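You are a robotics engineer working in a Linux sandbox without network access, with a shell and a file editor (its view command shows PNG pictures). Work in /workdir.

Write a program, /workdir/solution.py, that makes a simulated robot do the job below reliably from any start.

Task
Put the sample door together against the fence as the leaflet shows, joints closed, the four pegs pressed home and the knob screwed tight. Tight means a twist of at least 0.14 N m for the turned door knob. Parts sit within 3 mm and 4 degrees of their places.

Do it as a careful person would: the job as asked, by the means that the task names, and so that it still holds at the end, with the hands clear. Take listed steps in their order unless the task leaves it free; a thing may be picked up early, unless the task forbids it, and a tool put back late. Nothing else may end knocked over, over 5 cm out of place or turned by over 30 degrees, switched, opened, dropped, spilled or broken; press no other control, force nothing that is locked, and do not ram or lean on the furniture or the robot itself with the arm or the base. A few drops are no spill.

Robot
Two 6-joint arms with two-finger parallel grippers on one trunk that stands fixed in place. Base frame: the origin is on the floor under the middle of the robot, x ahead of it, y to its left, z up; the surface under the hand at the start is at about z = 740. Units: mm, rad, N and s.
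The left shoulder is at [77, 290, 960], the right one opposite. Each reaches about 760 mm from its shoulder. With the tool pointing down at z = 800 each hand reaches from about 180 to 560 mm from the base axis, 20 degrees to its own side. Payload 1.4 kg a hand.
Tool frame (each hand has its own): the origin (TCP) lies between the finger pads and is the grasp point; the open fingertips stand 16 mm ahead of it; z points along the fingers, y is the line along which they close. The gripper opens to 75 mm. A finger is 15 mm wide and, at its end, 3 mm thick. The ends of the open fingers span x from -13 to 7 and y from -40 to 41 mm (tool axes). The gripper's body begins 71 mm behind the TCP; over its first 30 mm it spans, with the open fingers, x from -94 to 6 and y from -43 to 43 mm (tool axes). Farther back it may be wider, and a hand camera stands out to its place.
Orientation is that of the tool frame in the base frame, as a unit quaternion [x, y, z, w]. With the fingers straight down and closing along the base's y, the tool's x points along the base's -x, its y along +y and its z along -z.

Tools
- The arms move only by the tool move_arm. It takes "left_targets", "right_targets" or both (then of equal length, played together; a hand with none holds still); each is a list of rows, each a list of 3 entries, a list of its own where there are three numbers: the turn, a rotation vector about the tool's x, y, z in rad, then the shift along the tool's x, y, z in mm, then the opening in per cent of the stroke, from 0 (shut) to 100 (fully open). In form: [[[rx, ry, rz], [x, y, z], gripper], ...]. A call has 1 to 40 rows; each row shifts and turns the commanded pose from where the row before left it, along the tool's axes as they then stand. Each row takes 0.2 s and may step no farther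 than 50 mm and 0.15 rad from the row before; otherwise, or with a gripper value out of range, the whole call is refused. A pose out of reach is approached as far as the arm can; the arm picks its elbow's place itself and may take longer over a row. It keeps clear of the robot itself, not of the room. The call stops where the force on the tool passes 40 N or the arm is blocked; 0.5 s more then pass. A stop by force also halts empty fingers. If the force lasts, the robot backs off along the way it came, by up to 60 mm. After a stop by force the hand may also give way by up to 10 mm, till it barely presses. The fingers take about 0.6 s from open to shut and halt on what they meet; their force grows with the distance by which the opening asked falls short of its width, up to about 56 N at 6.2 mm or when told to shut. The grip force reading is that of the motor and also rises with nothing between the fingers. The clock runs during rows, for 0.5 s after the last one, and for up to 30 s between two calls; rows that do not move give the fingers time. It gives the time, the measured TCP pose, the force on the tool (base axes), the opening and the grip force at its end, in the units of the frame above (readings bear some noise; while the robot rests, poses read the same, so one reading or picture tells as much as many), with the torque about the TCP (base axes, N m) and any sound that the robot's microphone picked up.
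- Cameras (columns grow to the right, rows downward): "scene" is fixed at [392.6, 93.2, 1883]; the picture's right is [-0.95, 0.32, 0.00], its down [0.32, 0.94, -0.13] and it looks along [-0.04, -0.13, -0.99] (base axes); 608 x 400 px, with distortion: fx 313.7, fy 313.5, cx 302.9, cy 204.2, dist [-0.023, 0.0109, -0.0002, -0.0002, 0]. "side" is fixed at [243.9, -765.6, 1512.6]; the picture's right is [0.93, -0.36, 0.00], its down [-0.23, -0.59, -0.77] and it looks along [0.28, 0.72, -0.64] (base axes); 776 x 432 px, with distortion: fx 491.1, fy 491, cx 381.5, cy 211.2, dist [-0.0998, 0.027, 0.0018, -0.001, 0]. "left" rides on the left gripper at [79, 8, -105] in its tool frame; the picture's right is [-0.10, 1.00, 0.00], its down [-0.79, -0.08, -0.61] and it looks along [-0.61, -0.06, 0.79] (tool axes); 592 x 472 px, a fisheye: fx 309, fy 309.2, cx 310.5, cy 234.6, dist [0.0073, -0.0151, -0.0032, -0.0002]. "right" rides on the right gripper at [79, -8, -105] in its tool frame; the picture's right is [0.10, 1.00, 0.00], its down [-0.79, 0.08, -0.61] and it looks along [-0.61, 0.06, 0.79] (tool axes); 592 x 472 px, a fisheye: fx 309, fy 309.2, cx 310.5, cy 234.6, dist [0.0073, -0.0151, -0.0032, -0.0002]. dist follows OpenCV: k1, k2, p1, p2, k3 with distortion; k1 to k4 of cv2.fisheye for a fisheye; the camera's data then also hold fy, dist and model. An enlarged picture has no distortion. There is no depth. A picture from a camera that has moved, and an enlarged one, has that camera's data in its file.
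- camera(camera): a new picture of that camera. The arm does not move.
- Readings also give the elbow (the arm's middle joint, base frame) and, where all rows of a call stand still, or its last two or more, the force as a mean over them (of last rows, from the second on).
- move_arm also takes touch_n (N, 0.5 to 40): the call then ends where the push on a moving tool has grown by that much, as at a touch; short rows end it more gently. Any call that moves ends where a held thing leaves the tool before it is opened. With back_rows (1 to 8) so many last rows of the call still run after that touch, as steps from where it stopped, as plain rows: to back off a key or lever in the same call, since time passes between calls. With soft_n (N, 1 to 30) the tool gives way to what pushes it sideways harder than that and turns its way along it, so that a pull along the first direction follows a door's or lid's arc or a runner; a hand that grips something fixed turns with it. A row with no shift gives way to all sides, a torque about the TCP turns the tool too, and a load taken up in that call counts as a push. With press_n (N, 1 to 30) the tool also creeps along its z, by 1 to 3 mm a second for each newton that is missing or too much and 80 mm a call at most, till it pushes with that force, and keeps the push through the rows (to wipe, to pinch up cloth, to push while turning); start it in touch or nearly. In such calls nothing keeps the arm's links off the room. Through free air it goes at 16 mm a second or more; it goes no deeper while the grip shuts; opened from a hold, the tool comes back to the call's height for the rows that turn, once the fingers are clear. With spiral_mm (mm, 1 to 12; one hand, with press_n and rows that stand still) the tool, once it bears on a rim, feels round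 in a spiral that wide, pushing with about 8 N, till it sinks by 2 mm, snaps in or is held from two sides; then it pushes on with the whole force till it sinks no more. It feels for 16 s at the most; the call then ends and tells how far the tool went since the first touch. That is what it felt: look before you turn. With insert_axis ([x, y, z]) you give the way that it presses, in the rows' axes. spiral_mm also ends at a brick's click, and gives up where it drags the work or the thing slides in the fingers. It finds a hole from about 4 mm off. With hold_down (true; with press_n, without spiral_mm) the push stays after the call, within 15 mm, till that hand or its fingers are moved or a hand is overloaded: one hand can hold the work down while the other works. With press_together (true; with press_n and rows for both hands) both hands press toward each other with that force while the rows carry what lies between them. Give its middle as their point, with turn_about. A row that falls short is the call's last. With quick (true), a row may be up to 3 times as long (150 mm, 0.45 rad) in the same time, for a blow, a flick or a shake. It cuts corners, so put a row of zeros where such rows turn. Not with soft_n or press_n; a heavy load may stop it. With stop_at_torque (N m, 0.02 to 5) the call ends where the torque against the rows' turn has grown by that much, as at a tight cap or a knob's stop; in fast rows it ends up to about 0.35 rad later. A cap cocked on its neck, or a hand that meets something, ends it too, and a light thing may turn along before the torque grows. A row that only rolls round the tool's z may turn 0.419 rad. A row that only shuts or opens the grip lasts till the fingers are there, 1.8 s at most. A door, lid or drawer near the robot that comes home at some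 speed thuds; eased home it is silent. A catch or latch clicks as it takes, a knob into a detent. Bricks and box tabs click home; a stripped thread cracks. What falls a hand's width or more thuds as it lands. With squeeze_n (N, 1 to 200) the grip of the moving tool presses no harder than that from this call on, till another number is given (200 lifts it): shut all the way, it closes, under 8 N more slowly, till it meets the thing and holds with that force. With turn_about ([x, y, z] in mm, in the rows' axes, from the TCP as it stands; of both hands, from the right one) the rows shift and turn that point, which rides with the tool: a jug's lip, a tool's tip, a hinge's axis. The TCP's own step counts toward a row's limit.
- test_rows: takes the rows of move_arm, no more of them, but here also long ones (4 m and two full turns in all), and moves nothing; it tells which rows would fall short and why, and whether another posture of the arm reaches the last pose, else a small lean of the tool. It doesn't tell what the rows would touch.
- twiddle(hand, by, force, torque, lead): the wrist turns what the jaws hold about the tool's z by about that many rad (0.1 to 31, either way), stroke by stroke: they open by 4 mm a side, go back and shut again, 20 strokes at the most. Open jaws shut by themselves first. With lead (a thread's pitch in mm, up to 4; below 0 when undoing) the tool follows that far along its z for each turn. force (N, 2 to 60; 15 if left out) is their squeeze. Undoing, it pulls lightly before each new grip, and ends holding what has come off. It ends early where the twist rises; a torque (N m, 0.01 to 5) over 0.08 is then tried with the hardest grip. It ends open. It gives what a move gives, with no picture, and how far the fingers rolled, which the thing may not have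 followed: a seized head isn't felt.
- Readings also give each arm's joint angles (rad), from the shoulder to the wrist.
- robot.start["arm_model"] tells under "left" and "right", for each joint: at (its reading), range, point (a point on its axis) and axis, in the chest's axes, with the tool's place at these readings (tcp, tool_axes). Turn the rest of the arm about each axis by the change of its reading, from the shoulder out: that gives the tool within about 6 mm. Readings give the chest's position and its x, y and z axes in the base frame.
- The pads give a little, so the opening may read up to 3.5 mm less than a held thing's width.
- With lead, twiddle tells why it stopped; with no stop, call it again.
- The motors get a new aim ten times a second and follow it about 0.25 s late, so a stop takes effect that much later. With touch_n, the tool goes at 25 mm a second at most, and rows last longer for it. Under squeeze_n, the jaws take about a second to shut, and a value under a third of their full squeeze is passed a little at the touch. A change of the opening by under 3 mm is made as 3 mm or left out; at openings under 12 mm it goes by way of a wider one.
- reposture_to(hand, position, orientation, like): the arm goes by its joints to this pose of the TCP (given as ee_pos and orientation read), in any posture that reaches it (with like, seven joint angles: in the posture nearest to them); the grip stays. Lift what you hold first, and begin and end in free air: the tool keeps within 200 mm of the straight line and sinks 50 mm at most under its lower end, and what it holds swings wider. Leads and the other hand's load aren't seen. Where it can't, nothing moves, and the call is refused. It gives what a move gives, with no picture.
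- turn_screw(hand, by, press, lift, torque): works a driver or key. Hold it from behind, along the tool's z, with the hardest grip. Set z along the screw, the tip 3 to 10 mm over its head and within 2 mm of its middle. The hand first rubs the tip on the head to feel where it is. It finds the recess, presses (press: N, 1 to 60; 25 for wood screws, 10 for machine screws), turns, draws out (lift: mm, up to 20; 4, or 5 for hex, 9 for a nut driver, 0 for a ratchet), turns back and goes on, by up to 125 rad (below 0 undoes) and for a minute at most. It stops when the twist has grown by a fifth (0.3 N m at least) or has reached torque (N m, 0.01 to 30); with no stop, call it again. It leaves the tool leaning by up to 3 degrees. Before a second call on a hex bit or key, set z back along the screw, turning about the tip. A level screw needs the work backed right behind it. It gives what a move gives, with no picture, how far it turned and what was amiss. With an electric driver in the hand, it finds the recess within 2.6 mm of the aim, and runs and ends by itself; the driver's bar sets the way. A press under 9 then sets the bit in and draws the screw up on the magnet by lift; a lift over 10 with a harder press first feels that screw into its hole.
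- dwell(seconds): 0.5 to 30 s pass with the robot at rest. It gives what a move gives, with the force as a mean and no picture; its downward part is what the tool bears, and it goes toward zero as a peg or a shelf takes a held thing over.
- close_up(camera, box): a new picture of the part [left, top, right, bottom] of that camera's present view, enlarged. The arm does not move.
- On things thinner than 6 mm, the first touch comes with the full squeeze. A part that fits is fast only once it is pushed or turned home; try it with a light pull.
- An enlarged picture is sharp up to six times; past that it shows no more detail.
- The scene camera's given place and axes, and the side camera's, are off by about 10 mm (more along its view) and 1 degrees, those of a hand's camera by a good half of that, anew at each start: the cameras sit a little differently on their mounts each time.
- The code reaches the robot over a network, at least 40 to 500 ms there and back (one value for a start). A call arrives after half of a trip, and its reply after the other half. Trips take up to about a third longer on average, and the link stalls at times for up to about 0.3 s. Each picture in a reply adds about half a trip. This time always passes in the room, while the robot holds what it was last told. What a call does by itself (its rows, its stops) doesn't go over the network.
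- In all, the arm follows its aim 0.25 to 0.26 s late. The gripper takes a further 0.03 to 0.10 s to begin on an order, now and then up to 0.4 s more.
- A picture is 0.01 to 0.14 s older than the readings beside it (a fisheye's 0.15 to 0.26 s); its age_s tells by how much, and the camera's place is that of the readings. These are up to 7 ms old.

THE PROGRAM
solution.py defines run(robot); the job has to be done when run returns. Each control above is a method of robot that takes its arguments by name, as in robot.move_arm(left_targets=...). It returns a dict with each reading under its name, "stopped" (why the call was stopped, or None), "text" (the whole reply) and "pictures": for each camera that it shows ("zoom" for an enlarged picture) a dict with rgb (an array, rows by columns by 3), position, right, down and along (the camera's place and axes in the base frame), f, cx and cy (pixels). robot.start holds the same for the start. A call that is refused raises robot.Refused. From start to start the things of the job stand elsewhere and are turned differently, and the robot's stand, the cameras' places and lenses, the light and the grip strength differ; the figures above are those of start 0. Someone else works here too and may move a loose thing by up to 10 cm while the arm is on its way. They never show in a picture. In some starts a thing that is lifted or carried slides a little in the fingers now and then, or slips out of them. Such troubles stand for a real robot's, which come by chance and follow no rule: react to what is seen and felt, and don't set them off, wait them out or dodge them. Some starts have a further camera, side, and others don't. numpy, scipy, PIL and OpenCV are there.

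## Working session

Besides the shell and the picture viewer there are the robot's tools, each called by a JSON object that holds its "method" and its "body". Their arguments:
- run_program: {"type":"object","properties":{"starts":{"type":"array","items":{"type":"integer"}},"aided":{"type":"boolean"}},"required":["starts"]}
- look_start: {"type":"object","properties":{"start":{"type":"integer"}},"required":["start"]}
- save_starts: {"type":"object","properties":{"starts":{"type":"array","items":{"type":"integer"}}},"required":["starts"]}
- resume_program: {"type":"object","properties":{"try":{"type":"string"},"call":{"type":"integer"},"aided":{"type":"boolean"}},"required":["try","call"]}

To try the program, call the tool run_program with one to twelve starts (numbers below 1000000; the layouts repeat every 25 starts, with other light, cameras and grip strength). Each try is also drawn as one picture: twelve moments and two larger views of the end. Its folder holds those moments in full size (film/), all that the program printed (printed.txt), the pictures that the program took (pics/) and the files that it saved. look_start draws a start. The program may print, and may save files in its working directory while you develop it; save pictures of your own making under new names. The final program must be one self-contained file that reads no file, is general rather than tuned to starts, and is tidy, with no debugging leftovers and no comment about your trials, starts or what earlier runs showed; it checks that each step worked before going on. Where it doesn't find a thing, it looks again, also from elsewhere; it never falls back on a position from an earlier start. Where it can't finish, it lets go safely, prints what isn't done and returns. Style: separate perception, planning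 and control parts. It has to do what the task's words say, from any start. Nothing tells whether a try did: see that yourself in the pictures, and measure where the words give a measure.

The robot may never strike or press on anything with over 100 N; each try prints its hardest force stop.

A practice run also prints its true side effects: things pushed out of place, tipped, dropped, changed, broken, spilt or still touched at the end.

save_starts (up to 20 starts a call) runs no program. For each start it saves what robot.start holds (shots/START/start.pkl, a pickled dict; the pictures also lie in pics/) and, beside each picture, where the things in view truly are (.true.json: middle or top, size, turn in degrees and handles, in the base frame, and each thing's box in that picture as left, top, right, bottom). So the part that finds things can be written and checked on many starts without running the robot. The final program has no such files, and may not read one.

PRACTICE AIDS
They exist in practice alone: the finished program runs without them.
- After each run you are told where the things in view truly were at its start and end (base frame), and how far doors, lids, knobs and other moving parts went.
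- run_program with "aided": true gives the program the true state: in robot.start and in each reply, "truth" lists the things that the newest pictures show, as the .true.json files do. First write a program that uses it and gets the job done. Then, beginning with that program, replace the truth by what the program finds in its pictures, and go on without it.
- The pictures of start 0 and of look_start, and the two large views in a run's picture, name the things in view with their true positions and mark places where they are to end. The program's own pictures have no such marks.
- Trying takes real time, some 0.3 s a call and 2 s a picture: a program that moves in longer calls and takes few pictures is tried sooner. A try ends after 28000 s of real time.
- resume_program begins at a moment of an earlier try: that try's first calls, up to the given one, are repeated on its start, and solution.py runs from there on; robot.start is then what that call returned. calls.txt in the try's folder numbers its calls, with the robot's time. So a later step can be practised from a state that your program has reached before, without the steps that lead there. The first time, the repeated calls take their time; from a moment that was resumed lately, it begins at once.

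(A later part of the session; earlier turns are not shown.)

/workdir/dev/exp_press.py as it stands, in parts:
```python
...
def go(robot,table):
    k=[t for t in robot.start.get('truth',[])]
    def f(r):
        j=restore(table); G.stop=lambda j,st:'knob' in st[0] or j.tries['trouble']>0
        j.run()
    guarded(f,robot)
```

```bash
cd /workdir; cat >> dev/harness.py <<'E'
def pick_cp(robot,*paths):
    """the checkpoint whose time matches this resume"""
    def t(p):
        run,n=p.split(':'); return next(float(l.split()[1]) for l in open(f'/workdir/runs/{run}/calls.txt') if l.split()[0]==n)
    p=min(paths,key=lambda p:abs(t(p)-robot.start['t'])); return p.replace(':','/cp_')+'.pkl'
E
cat > solution.py <<'E'
import sys; sys.path.insert(0,'/workdir/dev')
from exp_press import *
def run(robot): go(robot,pick_cp(robot,'037_start123:362','037_start108:436','037_start112:434'))
E
grep -E "^(362) " runs/037_start123/calls.txt
```

```text
362 711.1 s camera
```

{"method": "resume_program", "body": {"try": "037_start123", "call": 362, "aided": true}}

```text
start 123: the program ran to its end; ended at 1108 s after 255 calls; force stops 0; side effects: none; picture: runs/038_start123/film.png
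truly, at the start (base frame, mm): tongued stile middle [344.0, -225.0, 771.0], turned 90.0 degrees; tenoned rail middle [500.0, -135.0, 766.0], turned -90.0 degrees; tenoned rail middle [566.0, -228.0, 766.0], turned -95.0 degrees; tongued board middle [316.0, 431.0, 766.0], turned -127.0 degrees; tongued board middle [424.0, 375.0, 766.0], turned -90.0 degrees; tongued board middle [498.0, 375.0, 766.0], turned -90.0 degrees; tongued board middle [559.0, 332.0, 766.0], turned -88.0 degrees; walnut peg middle [465.0, -305.0, 776.0], turned 0.0 degrees; walnut peg middle [503.0, -305.0, 776.0], turned 0.0 degrees; walnut peg middle [541.0, -305.0, 776.0], turned 0.0 degrees; walnut peg middle [579.0, -305.0, 776.0], turned 0.0 degrees; turned door knob middle [426.0, -340.0, 771.0], turned -166.0 degrees; sample door kit board middle [460.0, 70.0, 755.0], turned -90.0 degrees; grooved stile middle [572.0, 70.0, 766.0], turned -90.0 degrees
truly, at the end (base frame, mm): tongued stile middle [393.0, 70.0, 771.0], turned 90.0 degrees; tenoned rail middle [481.0, -41.0, 766.0], turned -90.0 degrees; tenoned rail middle [481.0, 181.0, 766.0], turned 90.0 degrees; tongued board middle [430.0, 70.0, 766.0], turned -90.0 degrees; tongued board middle [538.0, 70.0, 766.0], turned -90.0 degrees; tongued board middle [502.0, 69.0, 766.0], turned -90.0 degrees; tongued board middle [466.0, 69.0, 766.0], turned -90.0 degrees; walnut peg middle [567.0, -40.0, 777.0], turned 27.0 degrees; walnut peg middle [567.0, 180.0, 777.0], turned 63.0 degrees; walnut peg middle [396.0, -40.0, 777.0], turned 40.0 degrees; walnut peg middle [396.0, 180.0, 777.0], turned 122.0 degrees; turned door knob middle [426.0, -340.0, 771.0], turned -166.0 degrees; sample door kit board middle [460.0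, 70.0, 755.0], turned -90.0 degrees; grooved stile middle [573.0, 70.0, 766.0], turned -90.0 degrees; sample door leaflet middle [746.0, 58.0, 873.0], turned -87.0 degrees
Traceback (most recent call last):
  File "/workdir/dev/harness.py", line 85, in guarded
    try: f(hook(robot))
         ~^^^^^^^^^^^^^
  File "/workdir/dev/exp_press.py", line 32, in f
    j.run()
    ~~~~~^^
  File "/workdir/src/70_job.py", line 188, in run
    if self.advance():
       ~~~~~~~~~~~~^^
  File "/workdir/dev/harness.py", line 79, in advance
    if G.stop and G.stop(j,st): raise KeyError('stop')
                                ^^^^^^^^^^^^^^^^^^^^^^
KeyError: 'stop'

real 543 s, cpu 31 s, looks 151
```

```bash
cd /workdir; grep -E "push f|heard|=====|BLOW|STOP" runs/038_start123/log.txt | grep -v "'quick': True} STOP: None \[('t', [0-9.]*)\]" | cut -c1-190
```

```text
[362] ===== pressing peg 1 home t=0 real=0
[409] push f(0 0 -9) F(1.1 0.2 6.5) load (105.6 -110.2 0.2 28.3 0.4)
[410] push f(1 0 -12) F(1.4 1.6 9.7) load (104.0 -110.9 -1.4 28.3 0.8)
[411] push f(2 1 -15) F(0.4 -0.1 11.6) load (104.0 -110.9 -2.3 28.3 0.8)
[412] push f(4 2 -18) F(-0.8 -0.2 14.5) load (104.8 -110.5 -2.9 28.3 0.7)
[413] BLOW 21 lead 125 mm 18.5 deg dt 1.5 F [-1.1, -0.5, 14.2] load (105.0 -110.4 -3.0 28.3 0.5) 
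[414] BLOW 25 lead 148 mm 22.1 deg dt 1.5 F [-2.4, -0.6, 13.4] load (105.2 -110.3 -3.2 28.3 0.5) 
[415] move_arm {'quick': True} STOP: None [('t', 788.3), ('heard', 'snap')]
[415] BLOW 29 lead 171 mm 25.7 deg dt 1.4 F [-2.7, -1.5, 12.7] load (104.7 -110.6 -4.0 28.3 0.6) SNAP
[416] push f(0 0 0) F(-2.3 0.2 1.0) load (106.5 -110.2 1.1 28.3 0.2)
[419] ===== pressing peg 2 home t=793 real=131
[481] push f(0 -0 -9) F(-1.4 -0.6 5.7) load (106.0 109.5 1.1 -13.5 0.1)
[482] push f(1 -0 -12) F(1.5 -0.3 8.3) load (105.4 109.6 0.7 -13.5 0.2)
[483] push f(1 -0 -15) F(1.6 -0.1 11.8) load (104.8 109.9 -0.2 -13.5 0.3)
[484] move_arm [('heard', 'snap')]
[484] push f(2 -0 -18) F(0.1 0.6 15.7) load (104.8 110.0 -1.4 -13.5 0.3)
[485] push f(0 0 0) F(0.0 0.1 0.0) load (107.5 109.2 1.1 -13.5 0.3)
[488] ===== pushing the tongued stile home t=900 real=281
[497] ===== pressing peg 3 home t=916 real=298
[524] push f(0 0 -9) F(1.3 1.3 5.7) load (-64.3 -110.0 2.6 39.7 0.2)
[525] push f(0 0 -12) F(0.5 1.3 10.0) load (-64.7 -110.2 2.0 39.7 0.3)
[526] push f(1 0 -15) F(1.5 0.2 11.7) load (-65.2 -110.3 1.2 39.7 0.4)
[527] push f(1 1 -18) F(-1.0 -1.2 14.6) load (-65.8 -110.8 0.4 39.7 0.6)
[528] push f(1 1 -21) F(0.3 -0.4 16.0) load (-66.4 -111.1 -0.2 39.8 0.7)
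[529] move_arm [('heard', 'snap')]
[529] push f(1 1 -24) F(0.6 -0.2 19.2) load (-66.9 -111.1 -1.8 39.8 0.9)
[530] push f(0 0 0) F(-0.8 -0.1 1.7) load (-65.0 -110.3 1.5 39.8 0.4)
[533] ===== pushing the tongued stile home t=972 real=382
[543] ===== pressing peg 4 home t=989 real=398
[596] push f(0 -0 -9) F(1.1 -0.7 3.8) load (-64.8 110.8 2.9 -19.4 0.1)
[597] push f(1 -0 -12) F(0.5 -1.5 9.6) load (-65.1 110.7 2.6 -19.5 0.1)
[598] push f(1 -0 -15) F(0.6 -0.4 12.2) load (-65.2 110.8 2.5 -19.5 0.1)
[599] push f(1 -0 -18) F(-0.4 0.6 14.5) load (-65.3 110.8 2.4 -19.4 0.1)
[600] push f(1 -0 -21) F(-0.7 0.5 17.8) load (-65.4 110.9 2.0 -19.5 0.1)
[601] push f(1 -0 -24) F(-0.7 1.8 20.8) load (-65.5 111.0 1.7 -19.4 0.1)
[602] move_arm [('heard', 'snap')]
[602] push f(1 -0 -27) F(-1.7 1.0 22.8) load (-66.0 111.0 0.7 -19.4 0.2)
[603] push f(0 0 0) F(-1.4 -0.1 0.6) load (-64.8 110.3 2.1 -19.5 0.2)
[606] ===== pushing the tongued stile home t=1090 real=524
[617] ===== screwing the knob tight t=1107 real=543
```

```bash
cd /workdir; ls; wc -l src/*
```

```text
build.py
dev
pics
runs
shots
showtruth.py
showtruth2.py
solution.py
src
start0
truth.txt
    14 src/00_head.py
    84 src/10_geometry.py
   217 src/20_models.py
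   435 src/30_vision.py
   221 src/35_search.py
   207 src/38_bench.py
   448 src/40_planning.py
   471 src/50_arm.py
   450 src/60_skills.py
   208 src/70_job.py
  2755 total
```

```bash
cd /workdir; cat src/00_head.py src/10_geometry.py src/20_models.py
```

```text
"""Puts the sample door together against the fence of its kit board."""
import collections
import contextlib
import functools
import itertools
import math

import cv2
import numpy as np
from scipy.linalg import block_diag
from scipy.spatial import ConvexHull, cKDTree
from scipy.spatial.transform import Rotation
from scipy.special import ndtr

# ----------------------------------------------------------------------------
# Geometry (mm, rad; a pose is a 4 x 4 matrix)
# ----------------------------------------------------------------------------

def rotation(vector):
    return Rotation.from_rotvec(np.array(vector, float)).as_matrix()


def rotation_vector(matrix):
    return Rotation.from_matrix(matrix).as_rotvec()


def pose(place=(0, 0, 0), turn=None):
    out = np.eye(4)
    out[:3, 3] = place
    if turn is not None:
        out[:3, :3] = turn
    return out


def flat(x, y, yaw=0.0, z=0.0):
    """A level pose."""
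    return pose((x, y, z), rotation((0, 0, yaw)))


def inverse(p):
    return pose(-p[:3, :3].T @ p[:3, 3], p[:3, :3].T)


def carry(p, points):
    return np.asarray(points, float) @ p[:3, :3].T + p[:3, 3]


def nudge(p, step):
    """Shift a pose and turn it about its own origin, both along the outer axes."""
    return pose(p[:3, 3] + step[:3], rotation(step[3:]) @ p[:3, :3])


def shifted(p, x=0.0, y=0.0, z=0.0):
    return pose(p[:3, 3] + (x, y, z), p[:3, :3])


def gap(a, b):
    """The step that nudges pose a to pose b."""
    return np.r_[b[:3, 3] - a[:3, 3], rotation_vector(b[:3, :3] @ a[:3, :3].T)]


def blend(a, b, share):
    return nudge(a, share * gap(a, b))


def twice(turn):
    """Applies a turn to both halves of a step."""
    return np.kron(np.eye(2), turn)


def yaw_of(p):
    return math.atan2(p[1, 0] - p[0, 1], p[0, 0] + p[1, 1])


def heading(tool):
    """The yaw of a hand that points about down: 0 with the fingers closing along y."""
    return math.atan2(-tool[0, 1], tool[1, 1])


def lean_of(p):
    return math.acos(np.clip(p[2, 2], -1, 1))


def wrap(angle):
    return (angle + math.pi) % (2 * math.pi) - math.pi


def unit(v):
    v = np.asarray(v, float)
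    return v / np.maximum(np.linalg.norm(v, axis=-1, keepdims=True), 1e-12)


def spread(shift, turn_deg, lift=None, lean_deg=None):
    """Standard deviations of a pose: sideways, upward, leaning and about the vertical."""
    lift = shift if lift is None else lift
    lean = math.radians(turn_deg if lean_deg is None else lean_deg)
    return np.array([shift, shift, lift, lean, lean, math.radians(turn_deg)])


# ----------------------------------------------------------------------------
# Perception: what the things look like
#
# Places are given in the kit's frame: the origin lies in the middle of the kit
# board's top, x points at the fence, y to the left and z up.
# ----------------------------------------------------------------------------

PINE, CEDAR, WALNUT, FELT, BLACK, STEEL, UNKNOWN, TABLE, DESK_MAT = range(9)

KIT_HALF = np.array([147.5, 430.0])
KIT_HEIGHT = 17.0
TABLE_HEIGHT = 740.0
FENCE_X = 131.0
HOLDER_Y = -375.0
HOLDER_XS = (5.0, 43.0, 81.0, 119.0)
THICKNESS = 18.0
HOLE_INSET = 6.0
HOLE_Y = 110.0
PEG_LENGTH = 35.0
PEG_FOOT = 2.0
STUD_TOP = 29.0
KNOB_HEIGHT = 28.0
KNOB_HEAD = 20.5
FLAT_PARTS = ("grooved stile", "tongued stile", "rail", "board")
ROUND_PARTS = ("peg", "knob")


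class Solid:
    """A convex piece of one material."""

    def __init__(self, corners, material):
        self.corners = np.array(corners, float)
        self.material = material
        hull = ConvexHull(self.corners)
        _, first, face = np.unique(hull.equations.round(4) + 0.0, axis=0,
                                   return_index=True, return_inverse=True)
        face = face.ravel()
        self.planes = hull.equations[first]
        self.edges = sorted({tuple(sorted(set(hull.simplices[a]) & set(hull.simplices[b])))
                             for a, neighbours in enumerate(hull.neighbors)
                             for b in neighbours if face[a] != face[b]})


class Shape:
    """Convex pieces and round marks (x, y, z, radius), with points along all their edges."""

    def __init__(self, solids, marks=(), step=2.5):
        self.solids = solids
        points, tangents = [], []
        for solid in solids:
            for a, b in solid.edges:
                run = solid.corners[b] - solid.corners[a]
                length = np.linalg.norm(run)
                count = max(1, int(length / step)) if length > 1 else 0
                points += [solid.corners[a] + run * (k + 0.5) / count for k in range(count)]
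                tangents += [run / length] * count
        plain = len(points)
        for x, y, z, radius in marks:
            for angle in np.arange(12) * math.pi / 6:
                points.append((x + radius * math.cos(angle), y + radius * math.sin(angle), z))
                tangents.append((-math.sin(angle), math.cos(angle), 0))
        self.points = np.array(points)
        self.tangents = np.array(tangents)
        self.marked = np.arange(len(points)) >= plain
        self.corners = np.vstack([solid.corners for solid in solids])
        self.low = self.corners.min(axis=0)
        self.high = self.corners.max(axis=0)
        self.middle = (self.low + self.high) / 2


def box(xs, ys, zs):
    return list(itertools.product(xs, ys, zs))


def both(value):
    return (-value, value)


def mirrored(corners, x=1, y=1):
    return np.array(corners, float) * (x, y, 1)


def turned(profile, sides=20):
    """Corners of a round piece, from its (radius, height) profile."""
    angles = np.arange(sides) * 2 * math.pi / sides
    grow = 2 / (1 + math.cos(math.pi / sides))
    return [(grow * r * math.cos(a), grow * r * math.sin(a), z) for r, z in profile for a in angles]


def kit_shape():
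    x, y = KIT_HALF
    solids = [Solid(box(both(x), both(y), (-16, -0.05)), PINE),
              Solid(box(both(x - 0.4), both(y - 0.4), (-1, 0)), FELT),
              Solid(box((FENCE_X, 145), both(146), (0, 14)), PINE),
              Solid(box((-10, 134), (HOLDER_Y - 15, HOLDER_Y + 15), (0, 14)), PINE)]
    solids += [Solid(box((102, FENCE_X), (131 * side, 146 * side), (0, 14)), PINE) for side in both(1)]
    screws = [(a, b * side, 14, 3) for side in both(1) for a, b in ((138.5, 90), (108, 138.5), (126, 138.5))]
    return Shape(solids, screws, step=4)


def stile_shape(tongued):
    """Long along y. The mortises open toward +x in the tongued stile, toward -x in the grooved one."""
    slot = (5.4, 12.6)
    pieces = [box(both(19), both(130), (0, slot[0])), box(both(19), both(130), (slot[1], THICKNESS)),
              box(both(19), (122.4, 130), slot), box(both(19), (-130, -122.4), slot),
              box((-19, -9), both(122.4), slot), box((-9, 19 if tongued else 12), both(97.6), slot)]
    facing = 1 if tongued else -1
    solids = [Solid(mirrored(piece, x=facing), PINE) for piece in pieces]
    if tongued:
        solids.append(Solid(box((19, 22.5), both(91), (6, 12)) + box((24,), both(91), (7.5, 10.5)), PINE))
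        solids.append(Solid(turned([(2, THICKNESS), (2, STUD_TOP - 0.6), (1.4, STUD_TOP)], 12), STEEL))
    return Shape(solids, [(facing * HOLE_INSET, y, THICKNESS, 4.25) for y in both(HOLE_Y)])


def rail_shape():
    """Long along x, with the groove toward +y."""
    tenon = box((72, 96), (-11, 13), (6, 12)) + box((99,), (-9, 11), (7.5, 10.5))
    pieces = [box(both(72), both(19), (0, 5.2)), box(both(72), both(19), (12.8, THICKNESS)),
              box(both(72), (-19, 13), (5.2, 12.8)), tenon, mirrored(tenon, x=-1)]
    return Shape([Solid(piece, PINE) for piece in pieces], [(x, 1, 12, 4.7) for x in both(85)])


def board_shape():
    """Long along y, with the tongue toward +x."""
    def face(inner, shoulder, outer):
        return (box(both(18), both(90.5), (inner, shoulder)) + box(both(16.8), both(91.7), (inner, shoulder))
                + box(both(16.5), both(91.7), (outer,)))
    tongue = box((-12, 21.5), both(96.6), (6, 12)) + box((23,), both(95.1), (7.5, 10.5))
    return Shape([Solid(piece, CEDAR) for piece in (face(12.6, 16.5, THICKNESS), face(5.4, 1.5, 0), tongue)])


@functools.lru_cache(maxsize=None)
def finger_shape(opening):
    """Both fingers, in the tool's frame."""
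    tip = box((-6.1, 6.5), (-0.6, 1.9), (16,))
    kink = box((-29.5, 7.1), (0.2, 6.3), (-11.4,))
    root = box((-67.5, 7.2), (3.2, 23), (-52,))
    return Shape([Solid(mirrored(np.add(piece, (0, opening / 2, 0)), y=side), BLACK)
                  for piece in (tip + kink, kink + root) for side in both(1)], step=1.5)


SHAPES = {
    "kit": kit_shape(),
    "grooved stile": stile_shape(False),
    "tongued stile": stile_shape(True),
    "rail": rail_shape(),
    "board": board_shape(),
    "peg": Shape([Solid(turned([(2.8, 0), (4, 4), (4, PEG_LENGTH)], 16), WALNUT)], step=1.2),
    "knob": Shape([Solid(turned([(11, 0), (11, 12.5)]), WALNUT),
                   Solid(turned([(11, 12.5), (15.5, 16), (15.5, 25), (12, KNOB_HEIGHT)]), WALNUT)]),
    "palm": Shape([Solid(box((-110, 14), both(70), (-110, -54)), BLACK)], step=500),
}


class Body:
    """A shape at a pose, and how far that pose may be off."""

    def __init__(self, kind, place, doubt=None, shape=None):
        self.kind = kind
        self.shape = shape or SHAPES[kind]
        self.pose = place
        self.doubt = doubt

    @property
    def middle(self):
        return carry(self.pose, self.shape.middle)

    @property
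    def bottom(self):
        return carry(self.pose, self.shape.corners)[:, 2].min()

    @property
    def axes(self):
        """The axes of the doubt: its own, but the kit's for a round part."""
        return twice(np.eye(3) if self.kind in ROUND_PARTS else self.pose[:3, :3])

    @property
    def covariance(self):
        return self.axes * self.doubt ** 2 @ self.axes.T

    @property
    def has_fallen(self):
        return self.kind in ROUND_PARTS and lean_of(self.pose) > 0.6


def cast(bodies, origin, directions):
    """What rays meet first: distance, index of the body, material and the surface's normal."""
    count = len(directions)
    reach = np.full(count, 1e5)
    owner = np.full(count, -1)
    material = np.full(count, UNKNOWN)
    normal = np.tile((0.0, 0.0, 1.0), (count, 1))
    for index, body in enumerate(bodies):
        start = carry(inverse(body.pose), origin)
        local = directions @ body.pose[:3, :3]
        local[local == 0] = 1e-9
        low, high = (body.shape.low - start) / local, (body.shape.high - start) / local
        near = np.flatnonzero(np.minimum(low, high).max(axis=1) < np.maximum(low, high).min(axis=1))
        for solid in body.shape.solids if len(near) else ():
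            slope = local[near] @ solid.planes[:, :3].T
            slope[slope == 0] = 1e-9
            distance = -(solid.planes[:, :3] @ start + solid.planes[:, 3]) / slope
            entries = np.where(slope < 0, distance, -np.inf)
            entry = entries.max(axis=1)
            hit = (entry > 0) & (entry < np.where(slope > 0, distance, np.inf).min(axis=1)) & (entry < reach[near])
            rays = near[hit]
            reach[rays], owner[rays], material[rays] = entry[hit], index, solid.material
            normal[rays] = solid.planes[entries[hit].argmax(axis=1), :3] @ body.pose[:3, :3].T
    return reach, owner, material, normal


def depth_in(body, points):
    """How deep points lie in a body; below 0, at least how far outside."""
    local = carry(inverse(body.pose), points)
    return np.max([-(local @ solid.planes[:, :3].T + solid.planes[:, 3]).max(axis=-1)
                   for solid in body.shape.solids], axis=0)
```

```bash
cd /workdir; cat src/50_arm.py
```

```text
# ----------------------------------------------------------------------------
# Control: the arms
# ----------------------------------------------------------------------------

JOINTS = [0, 1, 3, 4, 5, 6]
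SHOULDER = 1
STIFFNESS = np.array([80.0, 80.0, 80.0, 10.0, 10.0, 10.0]) * 1000
FRICTION_LAG = np.radians([0.5, 1.8, 0.8, 1.0, 0.8, 0.8])
SLIP_NOISE = np.radians([0.1, 0.2, 0.3, 0.2, 0.15, 0.13])
SLIDING = np.radians([0.3, 0.15, 0.15, 0.15, 0.15, 0.15])
PLAY = np.radians(0.25)
WEIGHT_SAG = np.radians([0, 0.2, 0.2, 0.5, 0.5, 0.5])
USUAL_WEIGHTS = np.array([0, 8, 5, 0.6, 0, 0])
POSE_NOISE = spread(0.15, 0.1)
JOINT_NOISE = math.radians(0.03)
STRAIGHTEST_ELBOW = 0.6
LENS = (79, 0, -105, 1)
BASE_FRONT = 195.0
BASE_TOP = 865.0
CROSSING = 160.0
TIP = (0, 0, FINGERTIP)
NO_FORCE = np.zeros(3)
FULL_SQUEEZE = 200


class Chain:
    """An arm's kinematics, as the robot states them."""

    def __init__(self, start, side):
        model = start["arm_model"][side]
        chest = pose(start["chest position"], Rotation.from_matrix(np.transpose(start["chest axes"])).as_matrix())
        self.zero = np.array(model["at"])[JOINTS]
        self.low, self.high = np.array(model["range"])[JOINTS].T
        self.low[2] = STRAIGHTEST_ELBOW - 0.1
        self.pivots = carry(chest, np.array(model["point"])[JOINTS])
        self.axes = unit(np.array(model["axis"])[JOINTS]) @ chest[:3, :3].T
        self.screws = np.zeros((6, 4, 4))
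        self.screws[:, :3, :3] = np.cross(np.eye(3), self.axes[:, None])
        self.screws[:, :3, 3] = np.cross(self.pivots, self.axes)
        self.tool = chest @ pose(model["tcp"], Rotation.from_matrix(np.transpose(model["tool_axes"])).as_matrix())

    def frames(self, joints):
        """The tool's pose, and each joint's axis and a point on it. Takes one set of joints or many."""
        angles = (joints - self.zero)[..., None, None]
        steps = np.eye(4) + np.sin(angles) * self.screws + (1 - np.cos(angles)) * (self.screws @ self.screws)
        links = np.stack(list(itertools.accumulate(np.moveaxis(steps, -3, 0), np.matmul)), axis=-3)
        axes, pivots = (np.einsum("...nij,nj->...ni", links[..., :3, :3], items) for items in (self.axes, self.pivots))
        return links[..., -1, :, :] @ self.tool, axes, pivots + links[..., :3, 3]

    def place(self, joints):
        return self.frames(joints)[0]

    def jacobian(self, joints, point=(0, 0, 0)):
        """How a point of the tool shifts, and how the tool turns, with each joint."""
        tool, axes, pivots = self.frames(joints)
        return np.vstack([np.cross(axes, carry(tool, point) - pivots).T, axes.T])

    def guess(self, targets):
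        """Joints that head the arm and the hand about the right way for these poses."""
        def bearing(p):
            return np.arctan2(p[..., 1, 3] - self.pivots[0, 1], p[..., 0, 3] - self.pivots[0, 0])
        swing = bearing(targets) - bearing(self.tool)
        turn = targets[..., :3, :3] @ self.tool[:3, :3].T
        yaw = np.arctan2(turn[..., 1, 0] - turn[..., 0, 1], turn[..., 0, 0] + turn[..., 1, 1])
        joints = np.tile(self.zero, (*swing.shape, 1))
        joints[..., 0] += swing * np.sign(self.axes[0, 2])
        joints[..., 5] = wrap(joints[..., 5] + (yaw - swing) * np.sign(self.axes[5, 2]))
        return joints

    def solve(self, targets, joints):
        """The joints for one pose or many, from nearby ones; NaN where there are none."""
        for _ in range(20):
            tool, axes, pivots = self.frames(joints)
            turn = rotation_vector(targets[..., :3, :3] @ np.swapaxes(tool[..., :3, :3], -1, -2))
            error = np.concatenate([targets[..., :3, 3] - tool[..., :3, 3], 200 * turn], axis=-1)
            missed = np.linalg.norm(error, axis=-1, keepdims=True) > 0.005
            if not missed.any():
                break
            slopes = np.concatenate([np.cross(axes, tool[..., None, :3, 3] - pivots), 200 * axes], axis=-1)
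            step = np.linalg.solve(slopes @ np.swapaxes(slopes, -1, -2) + 4 * np.eye(6), slopes @ error[..., None])[..., 0]
            joints = joints + step / np.maximum(1, np.abs(step).max(axis=-1, keepdims=True) / 0.5)
        return np.where(missed, np.nan, joints)

    def margin(self, joints):
        """How far the joints are from their ends, and the hand from where the robot won't let it go; below 0 if beyond.

        The hand's camera is kept off the robot's base, and the hand off the other arm's side.
        """
        tool = self.place(joints)
        lens = tool @ LENS
        clear = np.minimum(np.maximum(lens[..., 0] - BASE_FRONT, lens[..., 2] - BASE_TOP),
                           CROSSING + np.sign(self.pivots[0, 1]) * tool[..., 1, 3]) / 150
        return np.nan_to_num(np.minimum(np.minimum(joints - self.low, self.high - joints).min(axis=-1), clear), nan=-1.0)

    def weights(self, joints):
        """About how the arm's own weight loads each joint (N m)."""
        tool, axes, pivots = self.frames(joints)
        masses = np.array([0, 1.4, 1.0, 0.45, 0.4, 0.8])
        centres = (pivots + np.vstack([pivots[1:], tool[:3, 3]])) / 2
        return np.array([masses[j:] @ np.cross(centres[j:] - pivots[j], (0, 0, -0.00981)) @ axes[j] for j in range(6)])


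class Calibration:
    """Where an arm's tool truly is over the kit, learnt from its camera (a Kalman filter).

    The unknowns are the kit's pose, the tool's pose on the wrist, and for each
    joint an offset, its give under weight, its play and a passing error.
    """

    PASSING = np.radians([0.15, 0.1, 0.12, 0.15, 0.15, 0.15])

    def __init__(self, chain, kit):
        self.chain = chain
        self.kit = kit
        self.state = np.zeros(36)
        self.covariance = np.diag(np.concatenate([
            spread(20, 1.5, 2, 0.2), spread(4, 0.7), np.radians(np.full(6, 2.0)),
            (0.0001, 0.002, 0.002, 0.005, 0.01, 0.001), np.radians([0.25, 0.06, 0.08, 0.08, 0.08, 0.08]),
            self.PASSING]) ** 2)
        self.seen_at = chain.zero

    def kept(self, joints):
        """How much of the passing error is left this far from the last picture."""
        return math.exp(-np.linalg.norm(joints - self.seen_at) / 0.5)

    def factors(self, joints, play):
        return np.hstack([np.eye(6), np.diag(self.chain.weights(joints)), np.diag(play), np.eye(6) * self.kept(joints)])

    def frames(self):
        return nudge(self.kit, self.state[:6]), nudge(np.eye(4), self.state[6:12])

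    def tool(self, joints, play):
        kit, wrist = self.frames()
        return inverse(kit) @ self.chain.place(joints + self.factors(joints, play) @ self.state[12:]) @ wrist

    def true_joints(self, targets, near=None):
        kit, wrist = self.frames()
        targets = kit @ targets @ inverse(wrist)
        return self.chain.solve(targets, self.chain.guess(targets) if near is None else near)

    def joints(self, target, near, play):
        """The readings at which the tool truly has a pose; NaN if there are none."""
        true = self.true_joints(target, near)
        readings = true - self.factors(true, play) @ self.state[12:]
        return true - self.factors(readings, play) @ self.state[12:]

    def margins(self, targets):
        """How far the joints would be from their ends at each of many poses."""
        return self.chain.margin(self.true_joints(targets) - self.state[12:18])

    def bearing(self, place):
        """The yaw in which a place on the kit lies from the shoulder."""
        away = place[:3, 3] - carry(inverse(self.frames()[0]), self.chain.pivots[0])
        return math.atan2(away[1], away[0])

    def expect(self, joints, play, mount):
        """Get ready for a picture from here. Gives the camera's pose and its covariance."""
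        kept = self.kept(joints)
        self.state[30:] *= kept
        self.covariance[30:] *= kept
        self.covariance[:, 30:] *= kept
        self.covariance[30:, 30:] += np.diag(self.PASSING ** 2) * (1.2 - kept ** 2)
        self.seen_at = joints
        camera, state = self.tool(joints, play) @ mount, self.state
        self.slopes = np.empty((6, len(state)))
        for index, step in enumerate(1e-5 * np.eye(len(state))):
            self.state = state + step
            self.slopes[:, index] = gap(camera, self.tool(joints, play) @ mount) / 1e-5
        self.state, self.camera = state, camera
        return camera, self.slopes @ self.covariance @ self.slopes.T

    def learn(self, camera, covariance):
        """Take in what the picture made of the expected camera."""
        expected = self.slopes @ self.covariance @ self.slopes.T
        gain = self.covariance @ self.slopes.T @ np.linalg.inv(expected)
        self.state = self.state + gain @ gap(self.camera, camera)
        self.covariance = self.covariance - gain @ (expected - covariance) @ gain.T


class Lag:
    """By how much each joint stays behind its command (a Kalman filter).

    The unknowns are how far the robot's command lies from where it is thought to be,
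    each joint's bias and its lag from friction (both in part from the arm's weight).
    """

    def __init__(self, chain):
        self.chain = chain
        self.state = np.r_[np.zeros(18), FRICTION_LAG, np.zeros(6)]
        self.covariance = np.diag(np.r_[np.zeros(6), np.radians(np.full(6, 0.15)), WEIGHT_SAG, 0.25 * FRICTION_LAG,
                                        WEIGHT_SAG] ** 2)

    def factors(self, joints, direction):
        weights = self.chain.weights(joints)
        return np.hstack([np.eye(6), np.diag(weights), np.diag(direction),
                          np.diag(direction * (np.abs(weights) - USUAL_WEIGHTS))])

    def lead(self, joints, direction):
        return self.factors(joints, direction * np.ones(6)) @ self.state[6:]

    def twists(self, joints):
        _, axes, pivots = self.chain.frames(joints)
        return np.vstack([np.cross(pivots, axes).T, axes.T])

    def forget_command(self, joints, doubt):
        twists = self.twists(joints) * doubt
        self.covariance[:6] = self.covariance[:, :6] = 0
        self.covariance[:6, :6] = twists @ twists.T

    def learn(self, joints, lag, direction, way):
        """Take in the lag after a move, and give the correction for the commanded pose.

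        Direction tells which way each joint slid last (0 if it stuck). A lag
        that is far from the expected one comes from a touch and counts little.
        """
        self.covariance[6:12, 6:12] += np.eye(6) * math.radians(0.02 + 0.1 * min(way, 1.0)) ** 2
        rows = np.hstack([-np.linalg.inv(self.twists(joints)), self.factors(joints, direction)])
        noise = np.diag(np.where(direction != 0, SLIP_NOISE, FRICTION_LAG) ** 2)
        expected, surprise = rows @ self.covariance @ rows.T, lag - rows @ self.state
        oddness = surprise @ np.linalg.solve(expected + noise, surprise)
        gain = self.covariance @ rows.T @ np.linalg.inv(expected + noise * max(1.0, oddness / 20) ** 2)
        self.state = self.state + gain @ surprise
        self.covariance = self.covariance - gain @ rows @ self.covariance
        correction = pose(self.state[:3].copy(), rotation(self.state[3:6]))
        self.state[:6] = 0
        return correction


class Arm:
    """Moves one hand to true poses over the kit, in spite of soft joints with friction."""

    def __init__(self, robot, side):
        self.robot = robot
        self.side = side
        self.chain = Chain(robot.start, side)
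        self.lag = Lag(self.chain)
        self.play = np.zeros(6)
        self.snaps = 0
        self.joints = np.array(robot.start[f"{side}_joint angles"])[JOINTS]
        self.read(robot.start)
        self.find_command(SLIP_NOISE)
        self.grip = 100.0
        self.calibration = None
        self.stated_mount = inverse(self.reading) @ stated_pose(robot.start["pictures"][side])
        self.mount = None
        self.held = None
        self.hold = None
        self.parked = False

    def read(self, reply):
        """Take in a reply. The joints' coarse readings are refined by that of the tool's pose."""
        joints = np.array(reply[f"{self.side}_joint angles"])[JOINTS]
        tool = pose(reply[f"{self.side}_ee_pos"], Rotation.from_quat(reply[f"{self.side}_orientation"]).as_matrix())
        slopes = self.chain.jacobian(joints) / POSE_NOISE[:, None]
        joints += np.linalg.solve(slopes.T @ slopes + np.eye(6) / JOINT_NOISE ** 2,
                                  slopes.T @ (gap(self.chain.place(joints), tool) / POSE_NOISE))
        self.pass_through(joints)
        self.opening = reply[f"{self.side}_gripper_width"]
        self.reading = tool
        self.snaps += "snap" in str(reply.get("heard"))
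        self.reply = reply

    def pass_through(self, joints):
        self.play = np.clip(self.play + (joints - self.joints) / PLAY, -1, 1)
        self.joints = joints

    @property
    def tool(self):
        return self.calibration.tool(self.joints, self.play)

    @property
    def is_shut(self):
        return self.opening < 3

    @property
    def load(self):
        """The pose of what the hand holds."""
        return self.tool @ self.hold

    def joints_for(self, target, near=None):
        joints = self.calibration.joints(target, near, self.play)
        if self.chain.margin(joints) < 0:
            raise Trouble(f"the {self.side} arm can't reach {np.round(target[:3, 3])}")
        return joints

    def slopes(self, point, joints=None):
        """How a point of the tool shifts over the kit, and how the tool turns, with each joint."""
        slopes = self.chain.jacobian(self.joints if joints is None else joints, point)
        return twice(self.calibration.frames()[0][:3, :3].T) @ slopes

    def plunge(self, point):
        """Where a point of the tool goes for each mm of height as the shoulder alone turns."""
        way = self.slopes(point)[:3, SHOULDER]
        return way / way[2]

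    def leaning(self, joints, force, point):
        """By how much the joints have to be led so that a point of the tool pushes with a force (and a torque, N mm)."""
        return self.slopes(point, joints)[:len(force)].T @ force / STIFFNESS

    @property
    def twist(self):
        """The torque (N m) against a clockwise turn about the vertical, with the arm's own friction."""
        return self.reply[f"{self.side}_torque"][2]

    def row(self, target):
        """The row that takes the command to a pose, rounded as the robot takes it."""
        step = inverse(self.commanded) @ target
        turn, shift = rotation_vector(step[:3, :3]).round(4), step[:3, 3].round(1)
        self.commanded = self.commanded @ pose(shift, rotation(turn))
        return [turn.tolist(), shift.tolist(), float(self.grip)]

    def send(self, commands, rest=0, **options):
        """Run through joint commands, one a row, and stand still for some more rows."""
        rows = []
        for command in commands:
            whole = gap(self.commanded, self.chain.place(command))
            count = int(max(np.linalg.norm(whole[:3]) / 40, np.linalg.norm(whole[3:]) / 0.13)) + 1
            rows += [self.row(self.chain.place(joints)) for joints in np.linspace(self.command, command, count + 1)[1:]]
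            self.command = command
        rows += [[[0, 0, 0], [0, 0, 0], float(self.grip)]] * rest
        for first in range(0, len(rows), 40):
            self.read(self.robot.move_arm(**{f"{self.side}_targets": rows[first:first + 40]}, **options))
            trouble = self.reply["stopped"] or any("out of reach" in key for key in self.reply)
            if trouble:
                self.find_command(2 * FRICTION_LAG)
            if trouble and (commands or self.held or "left the tool" not in str(self.reply["stopped"])):
                raise Trouble(f"the {self.side} arm stopped short: {self.reply['stopped'] or 'out of reach'}")
            if self.held and self.is_shut:
                raise Trouble(f"the {self.held.kind} has slipped out of the {self.side} hand")

    def find_command(self, doubt):
        """Where the robot has set the command by itself, take it to lie where the arm is."""
        self.command = self.joints + self.lag.lead(self.joints, 0)
        self.commanded = self.chain.place(self.command)
        self.lag.forget_command(self.joints, doubt)

    def run(self, path, force=None, point=TIP):
        """Follow a path of joint readings. Each joint that is to move is led by its lag, the others rest in the middle.

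        A move in touch has a force, with which a point of the tool pushes.
        """
        stops = np.vstack([self.joints, *path])
        directions = np.sign(np.diff(stops, axis=0)) * (np.abs(np.diff(stops, axis=0)) > 1e-5)
        if len(path) > 1:
            path, directions = stops, np.vstack([directions[0], directions])
        self.send([joints + self.lag.lead(joints, direction) + (0 if force is None else self.leaning(joints, force, point))
                   for joints, direction in zip(path, directions)], rest=1)
        moved = (self.joints - np.where(directions[-1] > 0, stops.min(axis=0), stops.max(axis=0))) * directions[-1]
        self.play = np.where(moved > 2 * PLAY, directions[-1], self.play)
        if force is None:
            slid, way = np.where(moved > SLIDING, directions[-1], 0), float(np.linalg.norm(self.joints - stops[0]))
            self.commanded = self.lag.learn(self.joints, self.command - self.joints, slid, way) @ self.commanded
            self.command = self.chain.solve(self.commanded, self.command)

    def swing(self, target, pace=30.0):
        """Go to a pose with the hand's height and lean kept even: straight with a load, else as the joints like best."""
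        start, goal = self.tool, self.joints_for(target)
        count = int(1.3 * max(np.linalg.norm(gap(start, target)[:3]), 300 * np.abs(goal - self.joints).max()) / pace) + 3
        shares = np.arange(1, count + 1) / count
        leans = [pose((0, 0, end[2, 3]), rotation((0, 0, -heading(end))) @ end[:3, :3]) for end in (start, target)]
        path = []
        for share in 0.3 * shares + 0.7 * (3 * shares ** 2 - 2 * shares ** 3):
            plain = self.joints + share * (goal - self.joints)
            tool = self.calibration.tool(plain, self.play)
            over = (blend(start, target, share) if self.held else tool)[:2, 3]
            even = self.calibration.joints(flat(*over, heading(tool)) @ blend(*leans, share), plain, self.play)
            path.append(even if self.chain.margin(even) > 0 else plain)
        self.run(path)
        if np.linalg.norm(self.error(target)[:3]) > 8:
            self.lag.forget_command(self.joints, 2 * FRICTION_LAG)

    def trace(self, targets, force=None, point=TIP):
        path = [self.joints]
        for target in targets:
            path.append(self.joints_for(target, path[-1]))
        self.run(path[1:], force, point)

    def line(self, target, pace=8.0, force=None, point=TIP):
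        """Move the tool straight to a pose."""
        start = self.tool
        whole = gap(start, target)
        count = int(max(np.linalg.norm(whole[:3]), 150 * np.linalg.norm(whole[3:])) / pace) + 1
        self.trace([blend(start, target, share) for share in np.arange(1, count + 1) / count], force, point)

    def orbit(self, start, centre, angle, rise=0.0, force=None):
        """From a pose, turn the tool about the vertical through a point and raise it on the way."""
        count = int(abs(angle) / 0.125) + 1
        self.trace([flat(*centre[:2], share * angle, share * rise) @ shifted(start, *-centre[:2])
                    for share in np.arange(1, count + 1) / count], force, carry(inverse(start), centre))

    def dip(self, depth, point):
        """Lower a point of the tool by the shoulder alone. That way is exact, as no other joint slips."""
        step = np.eye(6)[SHOULDER] * -depth / self.slopes(point)[2, SHOULDER]
        self.run([self.joints + step * share for share in (0.33, 0.67, 1)], NO_FORCE)

    def can_push(self, joints, force, point):
        """Whether the robot lets the command lie as far beyond the arm as this push needs."""
        lead = gap(self.chain.place(joints), self.chain.place(joints + self.leaning(joints, force, point)))
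        return np.linalg.norm(lead[:3]) < 116 and np.linalg.norm(lead[3:]) < math.radians(15.3)

    def push(self, joints, force, point):
        """Push on something fixed, which the tool touches with the joints at these readings."""
        self.send([joints + self.lag.lead(joints, 0) + self.leaning(joints, force, point)], rest=1)

    def relax(self):
        self.run([self.joints], NO_FORCE)

    def error(self, target, point=(0, 0, 0)):
        """The step that would bring a point of the tool to where the target has it."""
        return gap(self.tool @ pose(point), target @ pose(point))

    def measure(self, tolerance, point, dipping):
        """Turns an error into shares of the tolerance. Before a dip, what counts sideways is where the dip would end."""
        scale = np.eye(6)
        if dipping:
            scale[:2, 2] = -self.plunge(point)[:2]
        return scale / tolerance[:, None]

    def correction(self, error, measure, point):
        """The joint steps likeliest to bring an error within its tolerance. Each joint that moves adds its slip."""
        slopes, wanted = measure @ self.slopes(point), measure @ error
        options = []
        for chosen in np.array(list(itertools.product((False, True), repeat=6)))[1:]:
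            step = np.zeros(6)
            step[chosen] = np.linalg.lstsq(slopes[:, chosen], wanted, rcond=None)[0]
            left = wanted - slopes @ step
            scatter = np.linalg.norm(slopes * SLIP_NOISE * np.where(chosen, 1, 0.15), axis=1)
            options.append((np.prod(ndtr((1 - left) / scatter) - ndtr((-1 - left) / scatter)), step))
        return max(options, key=lambda option: option[0])[1]

    def is_at(self, target, tolerance, point=(0, 0, 0), dipping=False):
        return np.abs(self.measure(tolerance, point, dipping) @ self.error(target, point)).max() <= 1

    def settle(self, target, tolerance, point=(0, 0, 0), dipping=False, tries=8):
        """Correct the pose till a point of the tool is within the tolerance, which widens a little with each try.

        A joint that hasn't moved is led a little farther the next time.
        """
        extra = np.zeros(6)
        for attempt in range(tries):
            if self.is_at(target, tolerance * (1 + 0.08 * attempt), point, dipping):
                return
            step = self.correction(self.error(target, point), self.measure(tolerance, point, dipping), point)
            extra *= extra * step > 0
            before = self.joints
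            self.run([before + step + extra])
            stuck = (np.abs(step) > 2 * SLIDING) & ((self.joints - before) * step < 0.3 * step ** 2)
            most = FRICTION_LAG * (0.5 if dipping else 1)
            extra = np.clip(extra + stuck * np.sign(step) * 2 * SLIDING, -most, most)
        error = self.error(target, point)
        if np.linalg.norm(error[:3]) > 5:
            raise Trouble(f"the {self.side} hand is held back by {error[:3].round()} mm")

    def set_opening(self, opening):
        self.grip = float(np.clip(100 * opening / STROKE, 0, 100))
        self.send([], 2)

    def shut(self, squeeze=FULL_SQUEEZE):
        self.grip = 0.0
        self.send([], 2, squeeze_n=squeeze)

    def picture(self):
        """A picture from the hand's camera, taken at rest."""
        for _ in range(3):
            picture = self.robot.camera(camera=self.side)["pictures"][self.side]
            drift = gap(self.reading, stated_pose(picture) @ inverse(self.stated_mount))
            if np.all(np.abs(drift) < spread(2, 0.6)):
                break
            self.send([], 1)
        return picture
```

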